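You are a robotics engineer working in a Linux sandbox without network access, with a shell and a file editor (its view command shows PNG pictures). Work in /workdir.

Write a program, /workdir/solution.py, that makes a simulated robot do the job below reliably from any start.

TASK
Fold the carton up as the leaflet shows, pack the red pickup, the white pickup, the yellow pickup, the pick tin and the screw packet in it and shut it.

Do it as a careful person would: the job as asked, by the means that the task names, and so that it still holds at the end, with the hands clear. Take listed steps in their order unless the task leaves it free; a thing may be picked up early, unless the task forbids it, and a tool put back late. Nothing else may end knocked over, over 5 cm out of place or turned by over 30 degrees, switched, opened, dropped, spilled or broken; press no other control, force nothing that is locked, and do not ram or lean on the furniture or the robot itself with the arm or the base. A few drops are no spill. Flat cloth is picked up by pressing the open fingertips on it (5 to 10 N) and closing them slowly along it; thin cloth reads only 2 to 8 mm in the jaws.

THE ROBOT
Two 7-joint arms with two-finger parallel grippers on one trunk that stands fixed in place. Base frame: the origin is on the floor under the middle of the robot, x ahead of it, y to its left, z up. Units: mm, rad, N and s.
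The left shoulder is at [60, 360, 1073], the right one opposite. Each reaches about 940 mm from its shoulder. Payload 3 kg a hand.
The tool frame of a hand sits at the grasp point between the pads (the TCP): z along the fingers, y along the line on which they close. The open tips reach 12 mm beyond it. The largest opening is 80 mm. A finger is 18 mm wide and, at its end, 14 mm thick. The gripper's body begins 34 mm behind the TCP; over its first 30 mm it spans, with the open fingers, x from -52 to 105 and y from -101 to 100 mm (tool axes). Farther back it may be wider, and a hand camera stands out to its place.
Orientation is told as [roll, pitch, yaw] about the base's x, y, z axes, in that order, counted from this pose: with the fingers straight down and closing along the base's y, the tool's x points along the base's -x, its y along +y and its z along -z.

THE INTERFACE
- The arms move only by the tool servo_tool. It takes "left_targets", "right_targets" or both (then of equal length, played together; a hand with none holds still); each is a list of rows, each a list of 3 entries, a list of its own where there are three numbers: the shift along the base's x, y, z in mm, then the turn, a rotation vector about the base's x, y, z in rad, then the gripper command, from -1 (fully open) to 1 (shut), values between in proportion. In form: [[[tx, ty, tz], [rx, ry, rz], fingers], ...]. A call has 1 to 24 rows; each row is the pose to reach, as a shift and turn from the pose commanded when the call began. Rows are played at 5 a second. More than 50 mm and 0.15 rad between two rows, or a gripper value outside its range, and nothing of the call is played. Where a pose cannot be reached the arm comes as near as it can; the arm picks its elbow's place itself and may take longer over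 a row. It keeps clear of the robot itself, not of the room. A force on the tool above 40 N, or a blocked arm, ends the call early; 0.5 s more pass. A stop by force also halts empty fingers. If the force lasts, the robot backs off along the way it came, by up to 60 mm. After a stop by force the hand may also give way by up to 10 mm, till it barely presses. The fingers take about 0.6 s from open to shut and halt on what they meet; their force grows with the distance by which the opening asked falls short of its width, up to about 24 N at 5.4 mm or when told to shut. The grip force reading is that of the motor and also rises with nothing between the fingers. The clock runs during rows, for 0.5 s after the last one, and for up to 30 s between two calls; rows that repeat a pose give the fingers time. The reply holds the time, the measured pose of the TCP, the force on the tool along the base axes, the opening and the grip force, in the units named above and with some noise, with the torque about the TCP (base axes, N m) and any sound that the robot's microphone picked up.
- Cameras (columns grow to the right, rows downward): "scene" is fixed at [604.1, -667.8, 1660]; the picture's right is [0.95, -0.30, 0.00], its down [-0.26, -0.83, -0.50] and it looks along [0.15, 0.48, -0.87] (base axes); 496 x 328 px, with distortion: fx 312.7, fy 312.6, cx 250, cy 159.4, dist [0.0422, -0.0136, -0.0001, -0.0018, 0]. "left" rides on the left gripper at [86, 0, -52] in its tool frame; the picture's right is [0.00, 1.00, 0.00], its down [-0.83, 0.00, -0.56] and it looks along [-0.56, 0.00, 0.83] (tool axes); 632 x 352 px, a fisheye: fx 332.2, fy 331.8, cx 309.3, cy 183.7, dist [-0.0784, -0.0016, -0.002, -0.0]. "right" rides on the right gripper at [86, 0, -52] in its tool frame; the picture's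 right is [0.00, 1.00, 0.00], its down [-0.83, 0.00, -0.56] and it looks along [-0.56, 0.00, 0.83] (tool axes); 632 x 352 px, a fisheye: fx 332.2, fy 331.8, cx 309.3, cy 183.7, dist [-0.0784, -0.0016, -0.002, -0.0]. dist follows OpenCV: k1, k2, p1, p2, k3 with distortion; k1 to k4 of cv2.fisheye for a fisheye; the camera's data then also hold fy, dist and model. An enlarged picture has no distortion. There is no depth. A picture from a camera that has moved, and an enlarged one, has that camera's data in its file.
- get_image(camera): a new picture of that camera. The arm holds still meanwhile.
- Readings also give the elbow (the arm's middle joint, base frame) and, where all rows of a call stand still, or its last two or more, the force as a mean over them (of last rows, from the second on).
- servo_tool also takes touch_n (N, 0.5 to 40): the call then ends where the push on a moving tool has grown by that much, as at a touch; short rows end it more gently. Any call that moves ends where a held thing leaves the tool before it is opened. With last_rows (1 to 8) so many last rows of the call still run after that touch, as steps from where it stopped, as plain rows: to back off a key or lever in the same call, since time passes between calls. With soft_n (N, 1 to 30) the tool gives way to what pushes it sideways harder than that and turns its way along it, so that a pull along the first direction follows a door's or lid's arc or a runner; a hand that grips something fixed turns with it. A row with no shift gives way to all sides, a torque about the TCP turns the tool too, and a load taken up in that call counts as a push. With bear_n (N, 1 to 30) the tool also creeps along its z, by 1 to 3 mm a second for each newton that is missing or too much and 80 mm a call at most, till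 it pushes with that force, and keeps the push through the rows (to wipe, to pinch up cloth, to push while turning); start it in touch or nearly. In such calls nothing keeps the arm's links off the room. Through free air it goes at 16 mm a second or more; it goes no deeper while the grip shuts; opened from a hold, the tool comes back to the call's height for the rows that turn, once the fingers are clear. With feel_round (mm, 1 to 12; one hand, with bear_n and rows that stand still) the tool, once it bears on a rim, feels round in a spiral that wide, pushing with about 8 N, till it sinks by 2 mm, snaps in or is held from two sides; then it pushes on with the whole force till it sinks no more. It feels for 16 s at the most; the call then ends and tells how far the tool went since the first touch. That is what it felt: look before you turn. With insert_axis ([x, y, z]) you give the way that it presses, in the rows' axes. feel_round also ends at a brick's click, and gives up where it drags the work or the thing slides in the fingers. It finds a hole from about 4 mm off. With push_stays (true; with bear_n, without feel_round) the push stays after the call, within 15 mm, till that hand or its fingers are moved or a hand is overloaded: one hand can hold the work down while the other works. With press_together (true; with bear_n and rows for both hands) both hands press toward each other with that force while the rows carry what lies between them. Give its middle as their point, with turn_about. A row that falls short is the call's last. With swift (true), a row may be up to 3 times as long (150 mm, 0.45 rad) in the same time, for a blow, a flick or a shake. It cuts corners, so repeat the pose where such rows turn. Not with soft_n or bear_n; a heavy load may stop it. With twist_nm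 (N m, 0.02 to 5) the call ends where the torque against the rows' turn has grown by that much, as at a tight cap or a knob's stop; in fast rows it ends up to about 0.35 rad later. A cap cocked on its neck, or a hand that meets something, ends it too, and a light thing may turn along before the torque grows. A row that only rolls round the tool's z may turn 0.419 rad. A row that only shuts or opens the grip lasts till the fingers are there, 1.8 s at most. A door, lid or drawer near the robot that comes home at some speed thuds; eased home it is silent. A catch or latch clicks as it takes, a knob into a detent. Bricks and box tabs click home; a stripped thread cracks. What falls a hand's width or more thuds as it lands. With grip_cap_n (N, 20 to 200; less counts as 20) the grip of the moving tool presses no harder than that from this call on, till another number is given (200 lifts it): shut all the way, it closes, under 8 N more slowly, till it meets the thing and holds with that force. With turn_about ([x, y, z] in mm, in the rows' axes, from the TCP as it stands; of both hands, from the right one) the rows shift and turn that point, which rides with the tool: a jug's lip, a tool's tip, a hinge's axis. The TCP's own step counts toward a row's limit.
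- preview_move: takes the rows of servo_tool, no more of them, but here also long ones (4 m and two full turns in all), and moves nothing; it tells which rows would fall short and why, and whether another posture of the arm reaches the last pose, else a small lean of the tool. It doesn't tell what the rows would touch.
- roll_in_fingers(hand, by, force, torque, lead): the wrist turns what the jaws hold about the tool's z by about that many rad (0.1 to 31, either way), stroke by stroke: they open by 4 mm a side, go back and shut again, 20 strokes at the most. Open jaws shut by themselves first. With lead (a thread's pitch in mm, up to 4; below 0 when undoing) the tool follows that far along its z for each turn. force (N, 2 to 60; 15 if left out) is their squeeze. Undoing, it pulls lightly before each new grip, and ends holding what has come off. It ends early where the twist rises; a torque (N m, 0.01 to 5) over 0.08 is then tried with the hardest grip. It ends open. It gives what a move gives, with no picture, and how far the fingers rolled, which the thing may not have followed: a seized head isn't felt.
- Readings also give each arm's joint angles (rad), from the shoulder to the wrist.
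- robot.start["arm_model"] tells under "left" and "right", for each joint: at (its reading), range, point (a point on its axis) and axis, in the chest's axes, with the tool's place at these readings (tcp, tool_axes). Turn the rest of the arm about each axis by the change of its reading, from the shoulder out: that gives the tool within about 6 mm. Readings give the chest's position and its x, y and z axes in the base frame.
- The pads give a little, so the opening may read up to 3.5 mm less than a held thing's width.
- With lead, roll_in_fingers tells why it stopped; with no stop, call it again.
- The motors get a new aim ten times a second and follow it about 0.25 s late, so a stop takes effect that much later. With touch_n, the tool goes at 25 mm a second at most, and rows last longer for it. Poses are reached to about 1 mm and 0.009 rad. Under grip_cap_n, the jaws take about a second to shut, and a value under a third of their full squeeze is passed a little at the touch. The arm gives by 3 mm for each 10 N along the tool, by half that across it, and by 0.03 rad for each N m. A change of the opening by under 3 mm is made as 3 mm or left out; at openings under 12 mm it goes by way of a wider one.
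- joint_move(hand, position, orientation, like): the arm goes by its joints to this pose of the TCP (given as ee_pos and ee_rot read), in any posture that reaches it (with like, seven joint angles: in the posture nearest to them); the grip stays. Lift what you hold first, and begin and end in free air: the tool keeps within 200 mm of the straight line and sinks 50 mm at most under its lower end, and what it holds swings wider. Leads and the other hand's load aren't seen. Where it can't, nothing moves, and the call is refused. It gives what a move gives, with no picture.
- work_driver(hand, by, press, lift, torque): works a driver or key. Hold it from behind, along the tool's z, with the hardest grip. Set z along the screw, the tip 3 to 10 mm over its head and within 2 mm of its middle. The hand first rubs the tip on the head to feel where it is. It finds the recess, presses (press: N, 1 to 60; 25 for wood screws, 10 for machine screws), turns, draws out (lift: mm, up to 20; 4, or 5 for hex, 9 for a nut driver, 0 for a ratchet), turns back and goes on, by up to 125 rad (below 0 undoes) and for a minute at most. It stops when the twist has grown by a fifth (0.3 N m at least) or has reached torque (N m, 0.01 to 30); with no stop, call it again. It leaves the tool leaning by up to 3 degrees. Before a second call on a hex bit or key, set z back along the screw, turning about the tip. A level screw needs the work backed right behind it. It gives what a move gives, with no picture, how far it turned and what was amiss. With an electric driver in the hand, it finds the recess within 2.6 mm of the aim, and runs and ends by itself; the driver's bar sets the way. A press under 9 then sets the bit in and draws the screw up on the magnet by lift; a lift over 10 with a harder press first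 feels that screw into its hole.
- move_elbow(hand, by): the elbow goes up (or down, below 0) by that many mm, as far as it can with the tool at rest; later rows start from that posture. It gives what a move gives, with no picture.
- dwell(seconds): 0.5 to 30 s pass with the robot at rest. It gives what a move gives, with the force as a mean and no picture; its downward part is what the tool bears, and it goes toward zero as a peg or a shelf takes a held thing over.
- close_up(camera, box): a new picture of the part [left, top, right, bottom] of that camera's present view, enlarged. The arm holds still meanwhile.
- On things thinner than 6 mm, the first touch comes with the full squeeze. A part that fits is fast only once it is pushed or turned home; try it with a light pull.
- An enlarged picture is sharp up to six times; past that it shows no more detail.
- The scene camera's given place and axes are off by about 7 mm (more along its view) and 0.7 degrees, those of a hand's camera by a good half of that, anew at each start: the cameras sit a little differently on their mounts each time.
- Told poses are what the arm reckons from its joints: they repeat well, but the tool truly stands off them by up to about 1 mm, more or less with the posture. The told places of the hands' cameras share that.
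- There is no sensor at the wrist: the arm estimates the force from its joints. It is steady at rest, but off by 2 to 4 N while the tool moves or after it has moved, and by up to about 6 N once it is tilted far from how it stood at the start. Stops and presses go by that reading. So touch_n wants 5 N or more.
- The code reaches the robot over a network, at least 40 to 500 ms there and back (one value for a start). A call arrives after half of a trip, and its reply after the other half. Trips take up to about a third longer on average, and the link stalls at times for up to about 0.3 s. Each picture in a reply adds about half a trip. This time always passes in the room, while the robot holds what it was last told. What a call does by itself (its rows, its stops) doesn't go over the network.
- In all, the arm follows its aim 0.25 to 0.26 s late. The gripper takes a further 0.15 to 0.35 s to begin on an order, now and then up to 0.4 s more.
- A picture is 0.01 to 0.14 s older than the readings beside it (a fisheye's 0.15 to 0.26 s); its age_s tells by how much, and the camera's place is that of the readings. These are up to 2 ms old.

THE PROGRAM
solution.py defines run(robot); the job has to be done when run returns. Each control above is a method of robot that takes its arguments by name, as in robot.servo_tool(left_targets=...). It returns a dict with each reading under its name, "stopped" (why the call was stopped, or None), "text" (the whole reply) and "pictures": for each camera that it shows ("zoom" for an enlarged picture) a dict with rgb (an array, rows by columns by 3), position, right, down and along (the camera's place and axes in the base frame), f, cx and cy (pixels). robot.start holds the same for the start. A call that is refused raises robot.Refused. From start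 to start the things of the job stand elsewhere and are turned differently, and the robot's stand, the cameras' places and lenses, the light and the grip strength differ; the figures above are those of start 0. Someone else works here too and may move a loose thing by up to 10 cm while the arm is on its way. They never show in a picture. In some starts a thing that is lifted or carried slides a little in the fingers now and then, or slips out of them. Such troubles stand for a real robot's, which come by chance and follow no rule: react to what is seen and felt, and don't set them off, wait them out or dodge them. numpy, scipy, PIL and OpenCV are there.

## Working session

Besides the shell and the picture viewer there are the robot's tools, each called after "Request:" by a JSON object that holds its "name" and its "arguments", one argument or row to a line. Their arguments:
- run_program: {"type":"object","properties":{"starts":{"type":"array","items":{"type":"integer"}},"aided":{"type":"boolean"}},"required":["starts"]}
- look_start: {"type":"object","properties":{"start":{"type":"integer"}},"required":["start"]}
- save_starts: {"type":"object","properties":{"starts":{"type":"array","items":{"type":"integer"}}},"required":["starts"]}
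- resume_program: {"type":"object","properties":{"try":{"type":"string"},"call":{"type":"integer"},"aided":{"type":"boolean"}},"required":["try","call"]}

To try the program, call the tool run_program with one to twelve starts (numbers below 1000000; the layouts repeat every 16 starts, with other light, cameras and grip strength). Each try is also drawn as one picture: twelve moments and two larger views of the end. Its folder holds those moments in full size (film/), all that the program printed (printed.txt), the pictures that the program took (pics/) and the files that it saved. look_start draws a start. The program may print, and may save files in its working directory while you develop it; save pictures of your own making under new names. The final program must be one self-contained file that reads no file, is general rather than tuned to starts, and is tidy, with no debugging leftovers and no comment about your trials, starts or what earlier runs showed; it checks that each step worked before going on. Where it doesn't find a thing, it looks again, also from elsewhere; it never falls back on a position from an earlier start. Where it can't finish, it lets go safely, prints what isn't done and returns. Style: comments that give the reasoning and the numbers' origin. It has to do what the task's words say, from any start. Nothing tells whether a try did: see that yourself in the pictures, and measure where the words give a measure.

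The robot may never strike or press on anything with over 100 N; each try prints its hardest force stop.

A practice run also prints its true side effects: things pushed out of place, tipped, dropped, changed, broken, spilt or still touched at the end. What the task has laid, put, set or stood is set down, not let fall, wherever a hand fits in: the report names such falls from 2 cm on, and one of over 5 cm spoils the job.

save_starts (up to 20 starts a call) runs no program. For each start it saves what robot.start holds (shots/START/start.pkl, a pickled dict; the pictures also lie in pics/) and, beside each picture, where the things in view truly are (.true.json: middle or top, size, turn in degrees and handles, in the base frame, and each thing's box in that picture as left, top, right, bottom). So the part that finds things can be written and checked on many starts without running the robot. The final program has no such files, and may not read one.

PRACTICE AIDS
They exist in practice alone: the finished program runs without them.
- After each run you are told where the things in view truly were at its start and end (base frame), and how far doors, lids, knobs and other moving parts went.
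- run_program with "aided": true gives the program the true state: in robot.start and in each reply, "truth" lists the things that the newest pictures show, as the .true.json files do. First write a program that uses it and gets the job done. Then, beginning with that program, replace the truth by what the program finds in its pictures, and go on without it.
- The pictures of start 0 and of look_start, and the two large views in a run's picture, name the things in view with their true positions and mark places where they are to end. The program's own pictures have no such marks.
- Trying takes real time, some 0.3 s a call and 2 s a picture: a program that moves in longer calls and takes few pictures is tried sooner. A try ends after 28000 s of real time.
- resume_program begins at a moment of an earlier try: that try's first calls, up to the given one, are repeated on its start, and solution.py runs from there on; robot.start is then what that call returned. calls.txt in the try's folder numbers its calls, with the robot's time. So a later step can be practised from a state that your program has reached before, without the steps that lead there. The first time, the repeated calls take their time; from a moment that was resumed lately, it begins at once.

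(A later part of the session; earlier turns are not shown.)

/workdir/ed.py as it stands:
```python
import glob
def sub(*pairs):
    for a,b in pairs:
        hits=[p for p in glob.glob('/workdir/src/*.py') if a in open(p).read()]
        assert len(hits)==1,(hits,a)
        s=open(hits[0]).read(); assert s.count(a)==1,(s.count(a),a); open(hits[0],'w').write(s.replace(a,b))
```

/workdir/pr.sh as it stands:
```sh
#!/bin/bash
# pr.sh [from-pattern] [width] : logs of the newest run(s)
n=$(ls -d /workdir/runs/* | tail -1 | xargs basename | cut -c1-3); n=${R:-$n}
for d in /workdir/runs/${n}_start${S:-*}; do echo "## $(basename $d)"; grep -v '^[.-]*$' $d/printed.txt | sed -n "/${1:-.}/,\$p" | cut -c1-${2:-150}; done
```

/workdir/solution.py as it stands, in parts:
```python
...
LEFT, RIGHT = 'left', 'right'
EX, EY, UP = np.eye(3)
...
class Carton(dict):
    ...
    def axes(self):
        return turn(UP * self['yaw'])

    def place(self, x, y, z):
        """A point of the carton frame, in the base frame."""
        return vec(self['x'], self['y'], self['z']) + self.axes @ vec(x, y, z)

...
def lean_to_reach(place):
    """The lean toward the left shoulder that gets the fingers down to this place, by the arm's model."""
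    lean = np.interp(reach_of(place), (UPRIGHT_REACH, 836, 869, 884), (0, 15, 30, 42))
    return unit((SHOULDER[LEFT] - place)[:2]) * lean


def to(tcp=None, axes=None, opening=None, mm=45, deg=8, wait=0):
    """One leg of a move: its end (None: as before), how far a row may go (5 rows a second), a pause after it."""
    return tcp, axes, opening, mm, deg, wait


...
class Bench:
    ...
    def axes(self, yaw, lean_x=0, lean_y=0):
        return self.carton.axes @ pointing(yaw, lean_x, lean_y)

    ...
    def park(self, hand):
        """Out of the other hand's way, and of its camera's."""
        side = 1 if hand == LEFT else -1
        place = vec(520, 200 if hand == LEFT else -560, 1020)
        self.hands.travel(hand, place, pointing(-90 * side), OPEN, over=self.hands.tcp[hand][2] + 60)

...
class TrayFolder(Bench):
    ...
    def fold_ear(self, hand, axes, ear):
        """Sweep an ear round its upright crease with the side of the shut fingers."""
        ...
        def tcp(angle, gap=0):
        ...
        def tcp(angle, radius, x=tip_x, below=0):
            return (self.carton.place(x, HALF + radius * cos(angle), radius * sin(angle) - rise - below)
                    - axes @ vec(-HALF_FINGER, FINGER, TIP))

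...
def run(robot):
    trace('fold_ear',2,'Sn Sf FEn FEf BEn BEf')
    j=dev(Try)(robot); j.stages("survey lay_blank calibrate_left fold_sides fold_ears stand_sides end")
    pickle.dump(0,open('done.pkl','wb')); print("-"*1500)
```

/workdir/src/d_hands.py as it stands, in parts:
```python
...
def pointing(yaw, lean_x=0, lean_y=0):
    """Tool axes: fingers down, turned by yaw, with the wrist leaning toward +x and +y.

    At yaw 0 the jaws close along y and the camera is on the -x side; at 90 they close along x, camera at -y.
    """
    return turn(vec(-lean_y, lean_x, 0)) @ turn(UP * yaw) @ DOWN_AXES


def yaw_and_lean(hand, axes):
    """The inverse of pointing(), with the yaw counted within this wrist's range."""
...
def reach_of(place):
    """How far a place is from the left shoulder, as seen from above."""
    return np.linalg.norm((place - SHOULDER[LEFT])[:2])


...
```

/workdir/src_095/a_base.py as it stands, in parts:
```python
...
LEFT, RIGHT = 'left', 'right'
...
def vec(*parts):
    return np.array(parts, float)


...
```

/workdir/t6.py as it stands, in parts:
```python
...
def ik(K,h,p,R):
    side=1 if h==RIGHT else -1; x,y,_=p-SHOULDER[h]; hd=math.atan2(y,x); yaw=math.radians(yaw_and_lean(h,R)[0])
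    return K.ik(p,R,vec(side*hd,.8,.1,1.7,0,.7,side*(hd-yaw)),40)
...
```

Request:
{"name": "run_program", "arguments": {
  "starts": [35,17,15],
  "aided": true
}}

```text
start 35: the program ran to its end; ended at 397 s after 199 calls; force stops 0; side effects: px box inner is still touched; picture: runs/098_start35/film.png
truly, at the start (base frame, mm): carton middle [742.0, -175.0, 741.0], turned 173.0 degrees; red pickup middle [619.0, 231.0, 758.0], turned 77.0 degrees; carton inside top [742.0, -176.0, 743.0], turned 173.0 degrees; white pickup middle [677.0, 221.0, 758.0], turned 68.0 degrees; yellow pickup middle [734.0, 211.0, 758.0], turned 75.0 degrees; pick tin middle [791.0, 145.0, 757.0], turned 83.0 degrees; screw packet middle [815.0, 222.0, 757.0], turned 67.0 degrees; carton right side middle [632.0, -160.0, 741.0], turned to 0.0 degrees (shut 90.0, open 0.0); carton right back ear middle [618.0, -270.0, 741.0], turned to 0.0 degrees (shut 90.0, open 0.0); grey t-shirt middle [715.0, 456.0, 781.0], its own corners (two of the hem, then the upper outer ends) [[579.0, 500.0, 742.0], [715.0, 474.0, 741.0], [629.0, 379.0, 743.0], [645.0, 535.0, 741.0]], the middle of its top edge [854.0, 447.0, 749.0], 13% lying open; carton right front ear middle [646.0, -49.0, 741.0], turned to -0.0 degrees (shut 90.0, open 0.0); carton right lid wing middle [614.0, -380.0, 741.0], turned to 0.0 degrees (shut 90.0, open 0.0); carton back wall middle [728.0, -285.0, 741.0], turned to -0.0 degrees (shut 90.0, open 0.0); carton lid middle [715.0, -390.0, 741.0], turned to 0.0 degrees (shut 90.0, open 0.0); carton front wall middle [756.0, -64.0, 741.0], turned to -0.0 degrees (shut 90.0, open 0.0); carton wall top middle [760.0, -36.0, 741.0], turned to -0.0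 degrees (shut 90.0, open 0.0)
truly, at the end (base frame, mm): carton middle [593.0, -219.0, 742.0], turned 180.0 degrees; carton inside top [593.0, -221.0, 743.0], turned 180.0 degrees; white pickup middle [677.0, 221.0, 758.0], turned 68.0 degrees; yellow pickup middle [734.0, 211.0, 758.0], turned 75.0 degrees; pick tin middle [791.0, 145.0, 757.0], turned 83.0 degrees; screw packet middle [815.0, 222.0, 757.0], turned 67.0 degrees; carton inner wall middle [594.0, -53.0, 741.0], turned to 0.8 degrees (shut 90.0, open 0.0); carton wall top middle [594.0, -80.0, 741.0], turned to -0.4 degrees (shut 90.0, open 0.0); carton left side middle [683.0, -220.0, 766.0], turned to 82.1 degrees (shut 90.0, open 0.0); carton front wall middle [594.0, -108.0, 742.0], turned to -0.3 degrees (shut 90.0, open 0.0); carton right front ear middle [532.0, -131.0, 770.0], turned to 80.5 degrees (shut 90.0, open 0.0); carton left front ear middle [655.0, -132.0, 770.0], turned to 81.9 degrees (shut 90.0, open 0.0); carton left back ear middle [655.0, -306.0, 770.0], turned to 83.4 degrees (shut 90.0, open 0.0); carton back wall middle [592.0, -330.0, 742.0], turned to -0.1 degrees (shut 90.0, open 0.0); carton right side middle [503.0, -219.0, 766.0], turned to 81.0 degrees (shut 90.0, open 0.0); carton right back ear middle [529.0, -303.0, 770.0], turned to 86.7 degrees (shut 90.0, open 0.0)
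truly, parts that move: carton right side turns from 90 (shut) to 0 (open) degrees: 0 at the start, 0 to 140.9 on the way, 81 at the end; carton right back ear turns from 90 (shut) to 0 (open) degrees: 0 at the start, -8.3 to 151.9 on the way, 86.7 at the end; carton right front ear turns from 90 (shut) to 0 (open) degrees: -0 at the start, -8.2 to 141.7 on the way, 80.5 at the end; carton right lid wing turns from 90 (shut) to 0 (open) degrees: 0 at the start, 0 to 0 on the way, -0 at the end; carton back wall turns from 90 (shut) to 0 (open) degrees: -0 at the start, -0.7 to 1.9 on the way, -0.1 at the end; carton lid turns from 90 (shut) to 0 (open) degrees: 0 at the start, -0.1 to 1.9 on the way, -0 at the end; carton front wall turns from 90 (shut) to 0 (open) degrees: -0 at the start, -1.6 to 0.1 on the way, -0.3 at the end; carton wall top turns from 90 (shut) to 0 (open) degrees: -0 at the start, -0.6 to 0.9 on the way, -0.4 at the end
87 BEf47 d -0 2 0
   fold_10 e[-1 -0 -0] F[0 -1 -1] w0 Sn78 Sf88 FEn80 FEf82 BEn87 BEf64 d -0 2 0
   fold_12 e[-1 0 -0] F[0 -2 0] w0 Sn78 Sf85 FEn80 FEf82 BEn87 BEf80 d -0 2 0
   fold_14 e[-1 -1 -0] F[3 -1 -1] w0 Sn78 Sf90 FEn80 FEf82 BEn87 BEf94 d -0 2 0
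   fold_16 e[-1 -0 -0] F[0 -2 1] w0 Sn78 Sf89 FEn80 FEf82 BEn87 BEf113 d -0 2 0
   fold_18 e[-1 -0 -0] F[0 -1 -0] w0 Sn78 Sf84 FEn80 FEf82 BEn87 BEf135 d -0 2 0
   fold_20 e[-0 0 2] F[-0 -2 3] w0 Sn78 Sf83 FEn80 FEf82 BEn87 BEf147 d -0 2 0
   fold_22 e[-1 -0 -0] F[0 -0 -1] w0 Sn78 Sf78 FEn80 FEf82 BEn87 BEf124 d -0 2 0
   fold_24 e[-1 0 -1] F[0 1 -2] w0 Sn78 Sf76 FEn80 FEf82 BEn87 BEf96 d -0 2 0
   fold_26 e[-1 -0 -0] F[2 0 0] w0 Sn78 Sf76 FEn80 FEf82 BEn87 BEf84 d -0 2 0
   fold_28 e[-1 0 0] F[0 -1 0] w0 Sn78 Sf76 FEn80 FEf82 BEn87 BEf83 d -0 2 0
  see192 r q0.98 593 -221 -0.4 err 0.2 -1.8 -0.4 BEf81/83 Sn80/78 Sf78/76
== stand_sides call 192 t378
  see195 r q0.98 593 -221 -0.3 err 0.1 -1.8 -0.3 Sn80/78 Sf78/76
== end call 199 t397
------------------------------------------------------------------------------------------------------------------------------------------------------------------------------------------------------------------------------------------------------------------------------------------------------------------------------------------------------------------------------------------------------------------------------------------------------------------------------------------------------------------------------------------------------------------------------------------------------------------------------------------------------------------------------------------------------------------------------------------------------------------------------------------------------------------------------------------------------------------------------------------------------------------------------------------------------------------------------------------------------------------------------------------------------------------------------------------------------------------------------------------------------------------------------------------------------------------------------------------------------------------------------------------------------------------------------------------------------------------------------------------------------------------------------------------------------------------------------------------------------------------------------------------------------------

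start 17: the program ran to its end; ended at 357 s after 187 calls; force stops 0; side effects: px box lid is still touched; picture: runs/098_start17/film.png
truly, at the start (base frame, mm): carton middle [738.0, -274.0, 741.0], turned 164.0 degrees; red pickup middle [874.0, 105.0, 758.0], turned -84.0 degrees; carton inside top [738.0, -276.0, 743.0], turned 164.0 degrees; white pickup middle [816.0, 95.0, 758.0], turned -93.0 degrees; yellow pickup middle [759.0, 86.0, 758.0], turned -86.0 degrees; pick tin middle [683.0, 130.0, 757.0], turned -78.0 degrees; screw packet middle [686.0, 50.0, 757.0], turned -94.0 degrees; grey t-shirt middle [765.0, 306.0, 781.0], its own corners (two of the hem, then the upper outer ends) [[629.0, 350.0, 742.0], [765.0, 324.0, 741.0], [679.0, 229.0, 743.0], [695.0, 384.0, 741.0]], the middle of its top edge [904.0, 297.0, 749.0], 13% lying open; packing board middle [769.0, 92.0, 744.0], turned -88.0 degrees; carton right side middle [631.0, -244.0, 741.0], turned to 0.0 degrees (shut 90.0, open 0.0); carton right back ear middle [601.0, -350.0, 741.0], turned to 0.0 degrees (shut 90.0, open 0.0); carton right front ear middle [663.0, -136.0, 741.0], turned to -0.0 degrees (shut 90.0, open 0.0); carton right lid wing middle [580.0, -458.0, 741.0], turned to 0.0 degrees (shut 90.0, open 0.0); carton back wall middle [708.0, -381.0, 741.0], turned to -0.0 degrees (shut 90.0, open 0.0); carton lid middle [678.0, -483.0, 741.0], turned to 0.0 degrees (shut 90.0, open 0.0); carton front wall middle [769.0, -167.0, 741.0], turned to -0.0 degrees (shut 90.0, open 0.0)
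truly, at the end (base frame, mm): carton middle [643.0, -209.0, 742.0], turned 177.0 degrees; red pickup middle [874.0, 105.0, 758.0], turned -84.0 degrees; carton inside top [643.0, -211.0, 743.0], turned 177.0 degrees; white pickup middle [816.0, 95.0, 758.0], turned -93.0 degrees; yellow pickup middle [759.0, 86.0, 758.0], turned -86.0 degrees; pick tin middle [683.0, 130.0, 757.0], turned -78.0 degrees; screw packet middle [686.0, 50.0, 757.0], turned -94.0 degrees; carton back wall middle [638.0, -320.0, 741.0], turned to -0.2 degrees (shut 90.0, open 0.0); carton lid middle [633.0, -426.0, 741.0], turned to 0.2 degrees (shut 90.0, open 0.0); carton right back ear middle [547.0, -315.0, 765.0], turned to -0.7 degrees (shut 90.0, open 0.0); carton left back ear middle [730.0, -324.0, 765.0], turned to -4.5 degrees (shut 90.0, open 0.0); carton right lid wing middle [532.0, -425.0, 741.0], turned to -0.0 degrees (shut 90.0, open 0.0); carton left lid wing middle [734.0, -434.0, 742.0], turned to 0.3 degrees (shut 90.0, open 0.0); carton wall top middle [650.0, -70.0, 742.0], turned to -0.5 degrees (shut 90.0, open 0.0); carton inner wall middle [651.0, -42.0, 742.0], turned to 0.5 degrees (shut 90.0, open 0.0); carton front wall middle [648.0, -98.0, 742.0], turned to 0.1 degrees (shut 90.0, open 0.0)
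truly, parts that move: carton right side turns from 90 (shut) to 0 (open) degrees: 0 at the start, 0 to 139.6 on the way, 79.3 at the end; carton right back ear turns from 90 (shut) to 0 (open) degrees: 0 at the start, -6.5 to 0 on the way, -0.7 at the end; carton right front ear turns from 90 (shut) to 0 (open) degrees: -0 at the start, -6.3 to 0.1 on the way, -0.7 at the end; carton right lid wing turns from 90 (shut) to 0 (open) degrees: 0 at the start, 0 to 0 on the way, -0 at the end; carton back wall turns from 90 (shut) to 0 (open) degrees: -0 at the start, -0.5 to 2.9 on the way, -0.2 at the end; carton lid turns from 90 (shut) to 0 (open) degrees: 0 at the start, 0 to 2.7 on the way, 0.2 at the end; carton front wall turns from 90 (shut) to 0 (open) degrees: -0 at the start, -0.4 to 0.1 on the way, 0.1 at the end; carton wall top turns from 90 (shut) to 0 (open) degrees: -0 at the start, -0.5 to -0 on the way, -0.5 at the end
th folding an ear in: a pose was out of reach.
  see156 l q0.92 642 -210 -2.9 err -0.8 -0.9 0.1 FEf-4/-4 Sn82/79 Sf83/82
  see161 l q0.92 642 -210 -3.0 err -0.9 -0.9 0.0 FEf-4/-4 Sn82/79 Sf83/82
   NOTE left hand short: row 8 (row 8: the arm is stretched; short by 22.0 mm and 0.0 rad) L[0.44 1.44 0.27 0.53 -0.02 0.94 -1.17] R[-0.05 0.64 0.03 2.07 0.42 0.46 -1.92]
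Trouble with folding an ear in: a pose was out of reach.
  see169 l q0.90 642 -210 -2.9 err -0.5 -0.9 0.1 FEf-4/-4 Sn82/79 Sf83/82
  see174 l q0.90 643 -210 -2.9 err -0.3 -0.9 0.1 FEf-4/-4 Sn82/79 Sf83/82
   NOTE left hand short: row 8 (row 8: the arm is stretched; short by 22.0 mm and 0.0 rad) L[0.45 1.46 0.28 0.48 -0.03 0.96 -1.16] R[-0.05 0.64 0.03 2.07 0.42 0.46 -1.92]
Trouble with folding an ear in: a pose was out of reach.
  see182 l q0.92 642 -210 -3.0 err -0.7 -0.9 0.0 FEf-4/-4 Sn81/79 Sf83/82
  see187 l q0.93 643 -210 -2.9 err -0.3 -0.7 0.1 FEf-4/-4 Sn82/79 Sf83/82
TROUBLE folding an ear in (a pose was out of reach)
------------------------------------------------------------------------------------------------------------------------------------------------------------------------------------------------------------------------------------------------------------------------------------------------------------------------------------------------------------------------------------------------------------------------------------------------------------------------------------------------------------------------------------------------------------------------------------------------------------------------------------------------------------------------------------------------------------------------------------------------------------------------------------------------------------------------------------------------------------------------------------------------------------------------------------------------------------------------------------------------------------------------------------------------------------------------------------------------------------------------------------------------------------------------------------------------------------------------------------------------------------------------------------------------------------------------------------------------------------------------------------------------------------------------------------------------------------------------------------------------------------------------------------------------------------

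start 15: the program ran to its end; ended at 362 s after 193 calls; force stops 0; side effects: px box inner is still touched; picture: runs/098_start15/film.png
truly, at the start (base frame, mm): carton middle [699.0, -320.0, 741.0], turned 163.0 degrees; red pickup middle [829.0, 22.0, 758.0], turned -86.0 degrees; carton inside top [699.0, -321.0, 743.0], turned 163.0 degrees; white pickup middle [771.0, 15.0, 758.0], turned -95.0 degrees; yellow pickup middle [713.0, 7.0, 758.0], turned -88.0 degrees; pick tin middle [640.0, 54.0, 757.0], turned -80.0 degrees; screw packet middle [639.0, -26.0, 757.0], turned -96.0 degrees; grey t-shirt middle [715.0, 306.0, 781.0], its own corners (two of the hem, then the upper outer ends) [[579.0, 350.0, 742.0], [715.0, 324.0, 741.0], [629.0, 229.0, 743.0], [645.0, 384.0, 741.0]], the middle of its top edge [854.0, 297.0, 749.0], 13% lying open; packing board middle [724.0, 13.0, 744.0], turned -90.0 degrees; carton right back ear middle [560.0, -393.0, 741.0], turned to 0.0 degrees (shut 90.0, open 0.0); carton right side middle [593.0, -287.0, 741.0], turned to 0.0 degrees (shut 90.0, open 0.0); carton right lid wing middle [538.0, -501.0, 741.0], turned to 0.0 degrees (shut 90.0, open 0.0); carton right front ear middle [626.0, -179.0, 741.0], turned to -0.0 degrees (shut 90.0, open 0.0); carton back wall middle [666.0, -426.0, 741.0], turned to -0.0 degrees (shut 90.0, open 0.0); carton inner wall middle [748.0, -160.0, 741.0], turned to 0.0 degrees (shut 90.0, open 0.0); carton lid middle [635.0, -527.0, 741.0], turned to -0.0 degrees (shut 90.0, open 0.0)
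truly, at the end (base frame, mm): carton middle [592.0, -283.0, 742.0], turned 178.0 degrees; red pickup middle [829.0, 22.0, 758.0], turned -86.0 degrees; carton inside top [592.0, -285.0, 743.0], turned 178.0 degrees; white pickup middle [771.0, 15.0, 758.0], turned -95.0 degrees; yellow pickup middle [713.0, 7.0, 758.0], turned -88.0 degrees; screw packet middle [639.0, -26.0, 757.0], turned -96.0 degrees; carton inner wall middle [599.0, -117.0, 741.0], turned to 0.7 degrees (shut 90.0, open 0.0); carton wall top middle [598.0, -144.0, 741.0], turned to -0.6 degrees (shut 90.0, open 0.0); carton left side middle [682.0, -287.0, 766.0], turned to 82.0 degrees (shut 90.0, open 0.0); carton front wall middle [597.0, -172.0, 742.0], turned to -0.0 degrees (shut 90.0, open 0.0); carton left front ear middle [657.0, -197.0, 770.0], turned to 79.2 degrees (shut 90.0, open 0.0); carton right front ear middle [534.0, -192.0, 770.0], turned to 79.2 degrees (shut 90.0, open 0.0); carton left back ear middle [651.0, -371.0, 770.0], turned to 84.4 degrees (shut 90.0, open 0.0); carton back wall middle [587.0, -394.0, 742.0], turned to -0.1 degrees (shut 90.0, open 0.0); carton right side middle [502.0, -279.0, 766.0], turned to 81.1 degrees (shut 90.0, open 0.0); packing board middle [724.0, 13.0, 744.0], turned -90.0 degrees
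truly, parts that move: carton right back ear turns from 90 (shut) to 0 (open) degrees: 0 at the start, -9.2 to 153.4 on the way, 87.5 at the end; carton right side turns from 90 (shut) to 0 (open) degrees: 0 at the start, 0 to 141.3 on the way, 81.1 at the end; carton right lid wing turns from 90 (shut) to 0 (open) degrees: 0 at the start, 0 to 0 on the way, -0 at the end; carton right front ear turns from 90 (shut) to 0 (open) degrees: -0 at the start, -9.1 to 139.8 on the way, 79.2 at the end; carton back wall turns from 90 (shut) to 0 (open) degrees: -0 at the start, -0.6 to 1.3 on the way, -0.1 at the end; carton inner wall turns from 90 (shut) to 0 (open) degrees: 0 at the start, 0 to 1 on the way, 0.7 at the end; carton lid turns from 90 (shut) to 0 (open) degrees: -0 at the start, -0.1 to 2.8 on the way, -0 at the end; carton front wall turns from 90 (shut) to 0 (open) degrees: -0 at the start, -1.5 to 0.2 on the way, -0 at the end
7 Sf91 FEn79 FEf79 BEn88 BEf50 d 0 1 1
   fold_10 e[-0 0 0] F[-0 -0 -0] w0 Sn77 Sf88 FEn79 FEf79 BEn88 BEf66 d 0 1 1
   fold_12 e[0 1 0] F[-0 -3 -1] w0 Sn77 Sf85 FEn79 FEf79 BEn88 BEf83 d 0 1 1
   fold_14 e[1 1 0] F[1 -2 0] w0 Sn77 Sf92 FEn79 FEf79 BEn88 BEf99 d 0 1 1
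   fold_16 e[0 -1 0] F[-2 -1 -0] w0 Sn77 Sf88 FEn79 FEf79 BEn88 BEf113 d 0 1 1
   fold_18 e[-0 -0 -0] F[0 -0 2] w0 Sn77 Sf83 FEn79 FEf79 BEn88 BEf135 d 0 1 1
   fold_20 e[1 0 1] F[-2 -2 4] w0 Sn77 Sf84 FEn79 FEf79 BEn88 BEf148 d 0 1 1
   fold_22 e[0 -0 -0] F[-1 1 -1] w0 Sn77 Sf77 FEn79 FEf79 BEn88 BEf125 d 0 1 1
   fold_24 e[0 0 0] F[0 3 1] w0 Sn77 Sf76 FEn79 FEf79 BEn88 BEf97 d 0 1 1
   fold_26 e[0 1 0] F[-2 2 -0] w0 Sn77 Sf76 FEn79 FEf79 BEn88 BEf84 d 0 1 1
   fold_28 e[-0 0 -0] F[0 1 -3] w0 Sn77 Sf76 FEn79 FEf79 BEn88 BEf84 d 0 1 1
  see186 r q0.98 592 -284 -2.6 err 0.1 -0.9 -0.6 BEf82/84 Sn79/77 Sf77/76
== stand_sides call 186 t345
  see189 r q0.96 592 -284 -2.5 err 0.0 -0.9 -0.5 Sn79/77 Sf77/76
== end call 193 t362
------------------------------------------------------------------------------------------------------------------------------------------------------------------------------------------------------------------------------------------------------------------------------------------------------------------------------------------------------------------------------------------------------------------------------------------------------------------------------------------------------------------------------------------------------------------------------------------------------------------------------------------------------------------------------------------------------------------------------------------------------------------------------------------------------------------------------------------------------------------------------------------------------------------------------------------------------------------------------------------------------------------------------------------------------------------------------------------------------------------------------------------------------------------------------------------------------------------------------------------------------------------------------------------------------------------------------------------------------------------------------------------------------------------------------------------------------------------------------------------------------------------------------------------------------------
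```

```bash
cd /workdir; for s in 35 17 15; do R=098 S=$s ./pr.sh "fold_ears" 80 | grep -v wound | head -16; done
```

```text
## 098_start35
== fold_ears call 91 t210
  see94 l q0.95 598 -167 -2.9 err 0.7 -0.3 0.1 FEf-3/-3 Sn82/81 Sf83/82
   fold_2 e[-0 -1 0] F[1 -0 1] w0 Sn81 Sf86 FEn-1 FEf7 BEn-1 BEf-3 d -1 0 -0
   fold_4 e[-0 -0 1] F[1 0 0] w0 Sn81 Sf91 FEn-1 FEf13 BEn-1 BEf-3 d -1 0 -0
   fold_6 e[-0 -0 0] F[2 2 2] w0 Sn81 Sf94 FEn-1 FEf25 BEn-1 BEf-3 d -1 0 -0
   fold_8 e[-0 -1 -0] F[2 1 -1] w0 Sn81 Sf94 FEn-1 FEf43 BEn-1 BEf-3 d -1 0 -0
   fold_10 e[-0 -0 0] F[2 1 -2] w0 Sn81 Sf86 FEn-1 FEf62 BEn-1 BEf-3 d -1 0 -0
   fold_12 e[0 -1 -0] F[0 2 -0] w0 Sn81 Sf81 FEn-1 FEf82 BEn-1 BEf-3 d -1 0 -0
   fold_14 e[-0 -1 0] F[1 1 1] w0 Sn81 Sf83 FEn-1 FEf99 BEn-1 BEf-3 d -1 0 -0
   fold_16 e[-0 -1 0] F[1 2 -0] w0 Sn81 Sf83 FEn-1 FEf117 BEn-1 BEf-3 d -1 0 -0
   fold_18 e[-1 -0 -0] F[-1 -0 2] w0 Sn81 Sf80 FEn-1 FEf134 BEn-1 BEf-3 d -1 0 -
   fold_20 e[-1 -0 1] F[0 1 4] w0 Sn81 Sf80 FEn-1 FEf144 BEn-1 BEf-3 d -1 0 -0
   fold_22 e[-1 -0 -0] F[0 0 -1] w0 Sn81 Sf76 FEn-1 FEf126 BEn-1 BEf-3 d -1 0 -0
   fold_24 e[-0 -0 0] F[1 1 -1] w0 Sn81 Sf75 FEn-1 FEf98 BEn-1 BEf-3 d -1 0 -0
   fold_26 e[-0 -1 -0] F[1 2 -0] w0 Sn81 Sf74 FEn-1 FEf82 BEn-1 BEf-3 d -1 0 -0
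## 098_start17
== fold_ears call 94 t204
  see97 l q0.91 641 -209 -3.0 err -0.5 -0.5 -0.0 FEf-4/-4 Sn82/79 Sf83/82
   NOTE left hand short: row 8 (row 8: the arm is stretched; short by 11.0 mm an
Trouble with folding an ear in: a pose was out of reach.
  see105 l q0.91 641 -210 -3.1 err -0.7 -0.7 -0.1 FEf-4/-4 Sn82/79 Sf83/82
  see110 l q0.90 642 -210 -3.0 err -0.2 -0.6 0.0 FEf-4/-4 Sn82/79 Sf83/82
   NOTE left hand short: row 8 (row 8: the arm is stretched; short by 22.0 mm an
Trouble with folding an ear in: a pose was out of reach.
  see118 l q0.91 642 -209 -3.0 err -0.3 -0.4 0.0 FEf-4/-4 Sn82/79 Sf83/82
  see123 l q0.93 642 -210 -3.0 err -0.3 -0.7 -0.0 FEf-4/-4 Sn82/79 Sf83/82
   NOTE left hand short: row 8 (row 8: the arm is stretched; short by 23.0 mm an
Trouble with folding an ear in: a pose was out of reach.
  see131 l q0.92 642 -210 -2.8 err 0.0 -0.7 0.2 FEf-4/-4 Sn81/79 Sf84/82
  see136 l q0.91 642 -210 -3.0 err -0.1 -0.9 0.0 FEf-4/-4 Sn81/79 Sf83/82
Taking a step again after trouble with folding an ear in (a pose was out of reac
## 098_start15
== fold_ears call 94 t208
  see97 l q0.90 593 -283 -3.0 err 0.4 0.5 -0.0 FEf-3/-3 Sn82/81 Sf83/82
   fold_2 e[-1 0 0] F[4 -1 0] w0 Sn81 Sf82 FEn-1 FEf8 BEn-2 BEf-4 d -0 -0 0
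   fold_4 e[-1 -0 0] F[3 1 1] w0 Sn81 Sf82 FEn-1 FEf13 BEn-2 BEf-4 d -0 -0 0
   fold_6 e[0 0 0] F[4 2 2] w0 Sn81 Sf82 FEn-1 FEf23 BEn-2 BEf-4 d -1 -0 0
   fold_8 e[0 -0 0] F[2 2 -1] w0 Sn81 Sf82 FEn-1 FEf42 BEn-2 BEf-4 d -1 -0 0
   fold_10 e[-1 -0 -0] F[2 4 1] w0 Sn81 Sf83 FEn-1 FEf63 BEn-2 BEf-4 d -1 -0 0
   fold_12 e[-1 0 0] F[1 3 0] w0 Sn81 Sf79 FEn-1 FEf81 BEn-2 BEf-4 d -1 -0 0
   fold_14 e[-1 -0 0] F[4 1 1] w0 Sn81 Sf82 FEn-1 FEf97 BEn-2 BEf-4 d -1 -0 0
   fold_16 e[-0 0 0] F[1 3 1] w0 Sn81 Sf81 FEn-1 FEf114 BEn-2 BEf-4 d -1 -0 0
   fold_18 e[-0 0 0] F[1 2 2] w0 Sn81 Sf80 FEn-1 FEf132 BEn-2 BEf-4 d -1 -0 0
   fold_20 e[-1 0 0] F[1 1 1] w0 Sn81 Sf78 FEn-1 FEf140 BEn-2 BEf-4 d -1 -0 0
   fold_22 e[-0 0 0] F[2 2 -0] w0 Sn81 Sf74 FEn-1 FEf123 BEn-2 BEf-4 d -1 -0 0
   fold_24 e[-1 0 0] F[2 2 0] w0 Sn81 Sf73 FEn-1 FEf96 BEn-2 BEf-4 d -1 -0 0
   fold_26 e[-0 0 0] F[0 2 0] w0 Sn81 Sf73 FEn-1 FEf79 BEn-2 BEf-4 d -1 -0 0
```

```bash
cd /workdir; R=098 S=17 ./pr.sh "fold_ears" 200 | head -4; python - <<'F'
from t6 import *
for q in ([0.44,1.44,0.27,0.53,-0.02,0.94,-1.17],):
    x,R,P,A=kin.KL.fk(np.array(q)); print(x.round(),yaw_and_lean(LEFT,R).round(1),reach_of(x),np.linalg.norm(P[4]-P[0]))
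print(kin.KL.rng)
for z in(773,800,840):
  for ang in((-93,-6,19),(-93,-10,19),(-93,-14,9),(-183,-14,9)):
    q,e=ik(kin.KL,LEFT,vec(773,-94,z),pointing(*ang)); x,R,P,A=kin.KL.fk(q); print(z,ang,q.round(2),round(e,1),np.linalg.norm(P[4]-P[0]).round())
F
grep -n "" runs/098_start17/calls.txt | sed -n 96,102p | cut -c1-400
```

```text
## 098_start17
== fold_ears call 94 t204
  see97 l q0.91 641 -209 -3.0 err -0.5 -0.5 -0.0 FEf-4/-4 Sn82/79 Sf83/82
   NOTE left hand short: row 8 (row 8: the arm is stretched; short by 11.0 mm and 0.0 rad) L[0.42 1.49 0.38 0.47 -0.14 0.95 -1.15] R[-0.06 0.64 0.04 2.07 0.41 0.46 -1.94]
[776. -94. 792.] [-93.   -5.7  18.8] 847.9283039203481 719.103418660201
[[-2.86234  2.86234]
 [-1.72788  1.72788]
 [-2.86234  2.86234]
 [ 0.10472  3.03687]
 [-2.86234  2.86234]
 [-0.57596  3.12414]
 [-3.64774  2.07694]]
773 (-93, -6, 19) [ 0.5   1.43  0.1   0.57  0.18  0.89 -1.22] 0.1 718.0
773 (-93, -10, 19) [ 0.49  1.32  0.1   0.8   0.16  0.71 -1.23] 0.0 710.0
773 (-93, -14, 9) [ 0.52  1.35  0.1   0.73 -0.12  0.77 -1.02] 0.0 713.0
773 (-183, -14, 9) [ 0.52  1.35  0.1   0.73 -0.12  0.77 -2.59] 0.0 713.0
800 (-93, -6, 19) [ 0.49  1.32  0.1   0.71  0.19  0.87 -1.22] 0.1 714.0
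800 (-93, -10, 19) [ 0.49  1.25  0.1   0.87  0.16  0.71 -1.22] 0.2 705.0
800 (-93, -14, 9) [ 0.52  1.27  0.1   0.81 -0.12  0.77 -1.01] 0.0 709.0
800 (-183, -14, 9) [ 0.52  1.27  0.1   0.81 -0.12  0.77 -2.59] 0.0 709.0
840 (-93, -6, 19) [ 0.48  1.22  0.1   0.79  0.18  0.88 -1.22] 0.0 710.0
840 (-93, -10, 19) [ 0.49  1.16  0.1   0.93  0.16  0.74 -1.21] 0.1 700.0
840 (-93, -14, 9) [ 0.52  1.18  0.1   0.88 -0.12  0.8  -1.01] 0.2 704.0
840 (-183, -14, 9) [ 0.52  1.18  0.1   0.88 -0.12  0.8  -2.59] 0.2 704.0
96:96 207.3 s servo_tool
97:97 207.5 s get_image
98:98 210.5 s servo_tool
99:99 212.8 s servo_tool
100:100 215.5 s servo_tool
101:101 217.2 s servo_tool
102:102 218.5 s servo_tool
```

```bash
cd /workdir; python - <<'F'
from ed import sub
sub(("""                x, y = lean_to_reach(self.carton.place(122, 130, 0))
                lean_y = min(10 + y, 20)
                self.fold_ear(hand, self.axes(-90, min(0, x + 0.7 * (lean_y - y)), lean_y), ear)""",
"""                x, y = lean_to_reach(self.carton.place(128 + 10 * attempt, 128, 0))
                lean_y = min(10 + y, 20)
                self.fold_ear(hand, self.axes(-90, min(0, x + 0.6 * (lean_y - y)), lean_y), ear)"""),
("def sweep(hand, ear):","def sweep(hand, ear, attempt):"),
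("lambda _: sweep(hand, ear))","lambda n: sweep(hand, ear, n))"),
("tcp(now, 14), axes","tcp(now, 12), axes"))
F
./dr Try "fold_sides fold_ears" "596 -166 0 40" "595 -288 -4 -60" "645 -261 -3 -30 580" "641 -210 -3 0 580" | grep -v "fold_sides"; ./fin; sed -i 's/"-"\*1500/"-"*300/' mk; cp solution.py final_099.py; cp -r src src_099
```

```text
dry 63 calls 183 s [65, -166, 0]
  stands/look_held/travel clear (10, 'wrist', 'wrist') L[ 591. -124.  890.] R[ 680. -274.  836.]
dry 69 calls 200 s [60, -274, 0]
  stands/look_held/travel clear (13, 'wrist', 'wrist') L[640. -93. 890.] R[ 728. -243.  836.]
dry 69 calls 200 s [60, -243, 0]
dry 63 calls 183 s [61, -210, -3]
1819 lines
```

```bash
cd /workdir; python - <<'F'
from ed import sub
sub(("""                      to(goal.place(*pinch) + UP * 60))
        self.carton = goal
""","""                      to(goal.place(*pinch) + UP * 60))
        self.carton = goal
        self.park(RIGHT)
"""))
F
./dr Try "fold_sides fold_ears" "595 -288 -4 -60" | grep -v "fold_sides"; ./fin; cp solution.py final_099.py; rm -r src_099; cp -r src src_099
```

```text
dry 70 calls 203 s [60, -274, 0]
1820 lines
```

Request:
{"name": "run_program", "arguments": {
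  "starts": [48,49,51,52,54,55,56,57,59,63]
}}

```text
start 48: the program ran to its end; ended at 1072 s after 567 calls; force stops 0; side effects: none; picture: runs/099_start48/film.png
truly, at the start (base frame, mm): carton middle [710.0, -218.0, 741.0], turned -169.0 degrees; red pickup middle [886.0, 119.0, 758.0], turned -84.0 degrees; carton inside top [711.0, -220.0, 743.0], turned -169.0 degrees; white pickup middle [829.0, 109.0, 758.0], turned -93.0 degrees; yellow pickup middle [771.0, 100.0, 758.0], turned -86.0 degrees; pick tin middle [696.0, 144.0, 757.0], turned -78.0 degrees; screw packet middle [698.0, 64.0, 757.0], turned -94.0 degrees; carton right side middle [601.0, -239.0, 741.0], turned to 0.0 degrees (shut 90.0, open 0.0); carton right back ear middle [622.0, -347.0, 741.0], turned to 0.0 degrees (shut 90.0, open 0.0); carton right front ear middle [581.0, -128.0, 741.0], turned to -0.0 degrees (shut 90.0, open 0.0); carton right lid wing middle [652.0, -453.0, 741.0], turned to 0.0 degrees (shut 90.0, open 0.0); carton back wall middle [731.0, -327.0, 741.0], turned to -0.0 degrees (shut 90.0, open 0.0); carton lid middle [751.0, -432.0, 741.0], turned to 0.0 degrees (shut 90.0, open 0.0); carton front wall middle [690.0, -109.0, 741.0], turned to -0.0 degrees (shut 90.0, open 0.0); carton wall top middle [685.0, -81.0, 741.0], turned to -0.0 degrees (shut 90.0, open 0.0); grey t-shirt middle [715.0, 356.0, 781.0], its own corners (two of the hem, then the upper outer ends) [[579.0, 400.0, 742.0], [715.0, 374.0, 741.0], [629.0, 279.0, 743.0], [645.0, 435.0, 741.0]], the middle of its top edge [854.0, 347.0, 749.0], 13% lying open
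truly, at the end (base frame, mm): carton middle [626.0, -129.0, 741.0], turned -180.0 degrees; red pickup middle [585.0, -100.0, 752.0], turned -90.0 degrees; carton inside top [626.0, -131.0, 743.0], turned -180.0 degrees; white pickup middle [625.0, -97.0, 752.0], turned -90.0 degrees; yellow pickup middle [663.0, -98.0, 752.0], turned -89.0 degrees; pick tin middle [655.0, -175.0, 751.0], turned -38.0 degrees; screw packet middle [587.0, -171.0, 751.0], turned -92.0 degrees; grey t-shirt middle [715.0, 356.0, 781.0], its own corners (two of the hem, then the upper outer ends) [[579.0, 400.0, 742.0], [715.0, 374.0, 741.0], [629.0, 279.0, 743.0], [645.0, 435.0, 741.0]], the middle of its top edge [854.0, 347.0, 749.0], 13% lying open; carton wall top middle [626.0, -46.0, 791.0], turned to 89.3 degrees (shut 90.0, open 0.0); carton front wall middle [626.0, -42.0, 766.0], turned to 89.4 degrees (shut 90.0, open 0.0); carton inner wall middle [626.0, -50.0, 766.0], turned to 89.8 degrees (shut 90.0, open 0.0); packing board middle [782.0, 106.0, 744.0], turned -88.0 degrees; carton right side middle [540.0, -130.0, 766.0], turned to 90.3 degrees (shut 90.0, open 0.0); carton right lid wing middle [546.0, -134.0, 770.0], turned to 96.9 degrees (shut 90.0, open 0.0); carton lid middle [626.0, -136.0, 789.0], turned to 93.7 degrees (shut 90.0, open 0.0); carton right back ear middle [568.0, -213.0, 766.0], turned to 89.5 degrees (shut 90.0, open 0.0)
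truly, parts that move: carton right side turns from 90 (shut) to 0 (open) degrees: 0 at the start, 0 to 141.1 on the way, 90.3 at the end; carton right back ear turns from 90 (shut) to 0 (open) degrees: 0 at the start, -8.7 to 162.1 on the way, 89.5 at the end; carton right front ear turns from 90 (shut) to 0 (open) degrees: -0 at the start, -8.6 to 126 on the way, 89.6 at the end; carton right lid wing turns from 90 (shut) to 0 (open) degrees: 0 at the start, 0 to 170.6 on the way, 96.9 at the end; carton back wall turns from 90 (shut) to 0 (open) degrees: -0 at the start, -0.7 to 90.6 on the way, 87.5 at the end; carton lid turns from 90 (shut) to 0 (open) degrees: 0 at the start, -3.2 to 93.7 on the way, 93.7 at the end; carton front wall turns from 90 (shut) to 0 (open) degrees: -0 at the start, -1 to 94.2 on the way, 89.4 at the end; carton wall top turns from 90 (shut) to 0 (open) degrees: -0 at the start, -0.6 to 98.4 on the way, 89.3 at the end
Trouble with packing the pick tin: it is not in the fingers.
The carton is folded, packed and shut.

start 49: the program ran to its end; ended at 1229 s after 610 calls; force stops 0; side effects: none; picture: runs/099_start49/film.png
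truly, at the start (base frame, mm): carton middle [738.0, -274.0, 741.0], turned 164.0 degrees; red pickup middle [874.0, 105.0, 758.0], turned -84.0 degrees; carton inside top [738.0, -276.0, 743.0], turned 164.0 degrees; white pickup middle [816.0, 95.0, 758.0], turned -93.0 degrees; yellow pickup middle [759.0, 86.0, 758.0], turned -86.0 degrees; pick tin middle [683.0, 130.0, 757.0], turned -78.0 degrees; screw packet middle [686.0, 50.0, 757.0], turned -94.0 degrees; grey t-shirt middle [765.0, 306.0, 781.0], its own corners (two of the hem, then the upper outer ends) [[629.0, 350.0, 742.0], [765.0, 324.0, 741.0], [679.0, 229.0, 743.0], [695.0, 384.0, 741.0]], the middle of its top edge [904.0, 297.0, 749.0], 13% lying open; carton right side middle [631.0, -244.0, 741.0], turned to 0.0 degrees (shut 90.0, open 0.0); carton right back ear middle [601.0, -350.0, 741.0], turned to 0.0 degrees (shut 90.0, open 0.0); packing board middle [769.0, 92.0, 744.0], turned -88.0 degrees; carton right front ear middle [663.0, -136.0, 741.0], turned to -0.0 degrees (shut 90.0, open 0.0); carton right lid wing middle [580.0, -458.0, 741.0], turned to 0.0 degrees (shut 90.0, open 0.0); carton back wall middle [708.0, -381.0, 741.0], turned to -0.0 degrees (shut 90.0, open 0.0); carton front wall middle [769.0, -167.0, 741.0], turned to -0.0 degrees (shut 90.0, open 0.0); carton lid middle [678.0, -483.0, 741.0], turned to 0.0 degrees (shut 90.0, open 0.0)
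truly, at the end (base frame, mm): carton middle [682.0, -128.0, 741.0], turned 180.0 degrees; red pickup middle [641.0, -98.0, 752.0], turned -91.0 degrees; carton inside top [682.0, -129.0, 743.0], turned 180.0 degrees; white pickup middle [681.0, -95.0, 752.0], turned -90.0 degrees; yellow pickup middle [721.0, -98.0, 752.0], turned -90.0 degrees; pick tin middle [710.0, -172.0, 751.0], turned -42.0 degrees; screw packet middle [641.0, -172.0, 751.0], turned -91.0 degrees; grey t-shirt middle [765.0, 306.0, 781.0], its own corners (two of the hem, then the upper outer ends) [[629.0, 350.0, 742.0], [765.0, 324.0, 741.0], [679.0, 229.0, 743.0], [695.0, 384.0, 741.0]], the middle of its top edge [904.0, 297.0, 749.0], 13% lying open; carton wall top middle [682.0, -44.0, 791.0], turned to 87.2 degrees (shut 90.0, open 0.0); carton front wall middle [682.0, -41.0, 766.0], turned to 89.4 degrees (shut 90.0, open 0.0); packing board middle [769.0, 92.0, 744.0], turned -88.0 degrees; carton inner wall middle [682.0, -48.0, 767.0], turned to 91.9 degrees (shut 90.0, open 0.0); carton right side middle [595.0, -127.0, 766.0], turned to 90.3 degrees (shut 90.0, open 0.0); carton right lid wing middle [602.0, -131.0, 771.0], turned to 97.0 degrees (shut 90.0, open 0.0); carton lid middle [681.0, -135.0, 789.0], turned to 93.2 degrees (shut 90.0, open 0.0); carton right back ear middle [622.0, -211.0, 766.0], turned to 89.5 degrees (shut 90.0, open 0.0)
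truly, parts that move: carton right side turns from 90 (shut) to 0 (open) degrees: 0 at the start, 0 to 140.2 on the way, 90.3 at the end; carton right back ear turns from 90 (shut) to 0 (open) degrees: 0 at the start, -7.2 to 164.6 on the way, 89.5 at the end; carton right front ear turns from 90 (shut) to 0 (open) degrees: -0 at the start, -7.1 to 127.3 on the way, 89.6 at the end; carton right lid wing turns from 90 (shut) to 0 (open) degrees: 0 at the start, 0 to 170.2 on the way, 97 at the end; carton back wall turns from 90 (shut) to 0 (open) degrees: -0 at the start, -0.6 to 90.7 on the way, 87.5 at the end; carton front wall turns from 90 (shut) to 0 (open) degrees: -0 at the start, -0.4 to 94 on the way, 89.4 at the end; carton lid turns from 90 (shut) to 0 (open) degrees: 0 at the start, -3 to 93.2 on the way, 93.2 at the end; carton wall top turns from 90 (shut) to 0 (open) degrees: -0 at the start, -0.5 to 97.5 on the way, 87.2 at the end
Trouble with packing the yellow pickup: it slipped out of the fingers.
Trouble with packing the pick tin: it is not in the fingers.
The carton is folded, packed and shut.

start 51: the program ran to its end; ended at 986 s after 505 calls; force stops 11, the hardest at 44 N; side effects: none; picture: runs/099_start51/film.png
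truly, at the start (base frame, mm): carton middle [742.0, -175.0, 741.0], turned 173.0 degrees; red pickup middle [619.0, 231.0, 758.0], turned 77.0 degrees; carton inside top [742.0, -177.0, 743.0], turned 173.0 degrees; white pickup middle [677.0, 221.0, 758.0], turned 68.0 degrees; yellow pickup middle [734.0, 211.0, 758.0], turned 75.0 degrees; pick tin middle [791.0, 145.0, 757.0], turned 83.0 degrees; screw packet middle [815.0, 221.0, 757.0], turned 67.0 degrees; carton right side middle [632.0, -161.0, 741.0], turned to 0.0 degrees (shut 90.0, open 0.0); carton right back ear middle [618.0, -271.0, 741.0], turned to 0.0 degrees (shut 90.0, open 0.0); carton back wall middle [728.0, -285.0, 741.0], turned to -0.0 degrees (shut 90.0, open 0.0); carton right front ear middle [646.0, -49.0, 741.0], turned to -0.0 degrees (shut 90.0, open 0.0); packing board middle [722.0, 209.0, 744.0], turned 73.0 degrees; grey t-shirt middle [715.0, 456.0, 781.0], its own corners (two of the hem, then the upper outer ends) [[579.0, 500.0, 742.0], [715.0, 474.0, 741.0], [629.0, 379.0, 743.0], [645.0, 534.0, 741.0]], the middle of its top edge [854.0, 447.0, 749.0], 13% lying open; carton front wall middle [756.0, -64.0, 741.0], turned to -0.0 degrees (shut 90.0, open 0.0); carton right lid wing middle [614.0, -381.0, 741.0], turned to 0.0 degrees (shut 90.0, open 0.0); carton wall top middle [760.0, -37.0, 741.0], turned to -0.0 degrees (shut 90.0, open 0.0)
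truly, at the end (base frame, mm): carton middle [586.0, -285.0, 741.0], turned -179.0 degrees; red pickup middle [619.0, 231.0, 758.0], turned 77.0 degrees; carton inside top [586.0, -286.0, 743.0], turned -179.0 degrees; white pickup middle [677.0, 221.0, 758.0], turned 68.0 degrees; yellow pickup middle [734.0, 211.0, 758.0], turned 75.0 degrees; pick tin middle [791.0, 145.0, 757.0], turned 83.0 degrees; screw packet middle [815.0, 221.0, 757.0], turned 67.0 degrees; carton right lid wing middle [490.0, -508.0, 741.0], turned to -0.0 degrees (shut 90.0, open 0.0); carton lid flap middle [594.0, -603.0, 742.0], turned to 0.1 degrees (shut 90.0, open 0.0); carton lid middle [591.0, -502.0, 741.0], turned to -0.0 degrees (shut 90.0, open 0.0); carton right back ear middle [523.0, -373.0, 771.0], turned to 82.4 degrees (shut 90.0, open 0.0); carton back wall middle [588.0, -396.0, 741.0], turned to 0.0 degrees (shut 90.0, open 0.0); carton left lid wing middle [692.0, -503.0, 742.0], turned to 0.3 degrees (shut 90.0, open 0.0); carton left back ear middle [651.0, -371.0, 770.0], turned to 80.0 degrees (shut 90.0, open 0.0); packing board middle [722.0, 209.0, 744.0], turned 73.0 degrees; carton right side middle [494.0, -287.0, 766.0], turned to 78.7 degrees (shut 90.0, open 0.0)
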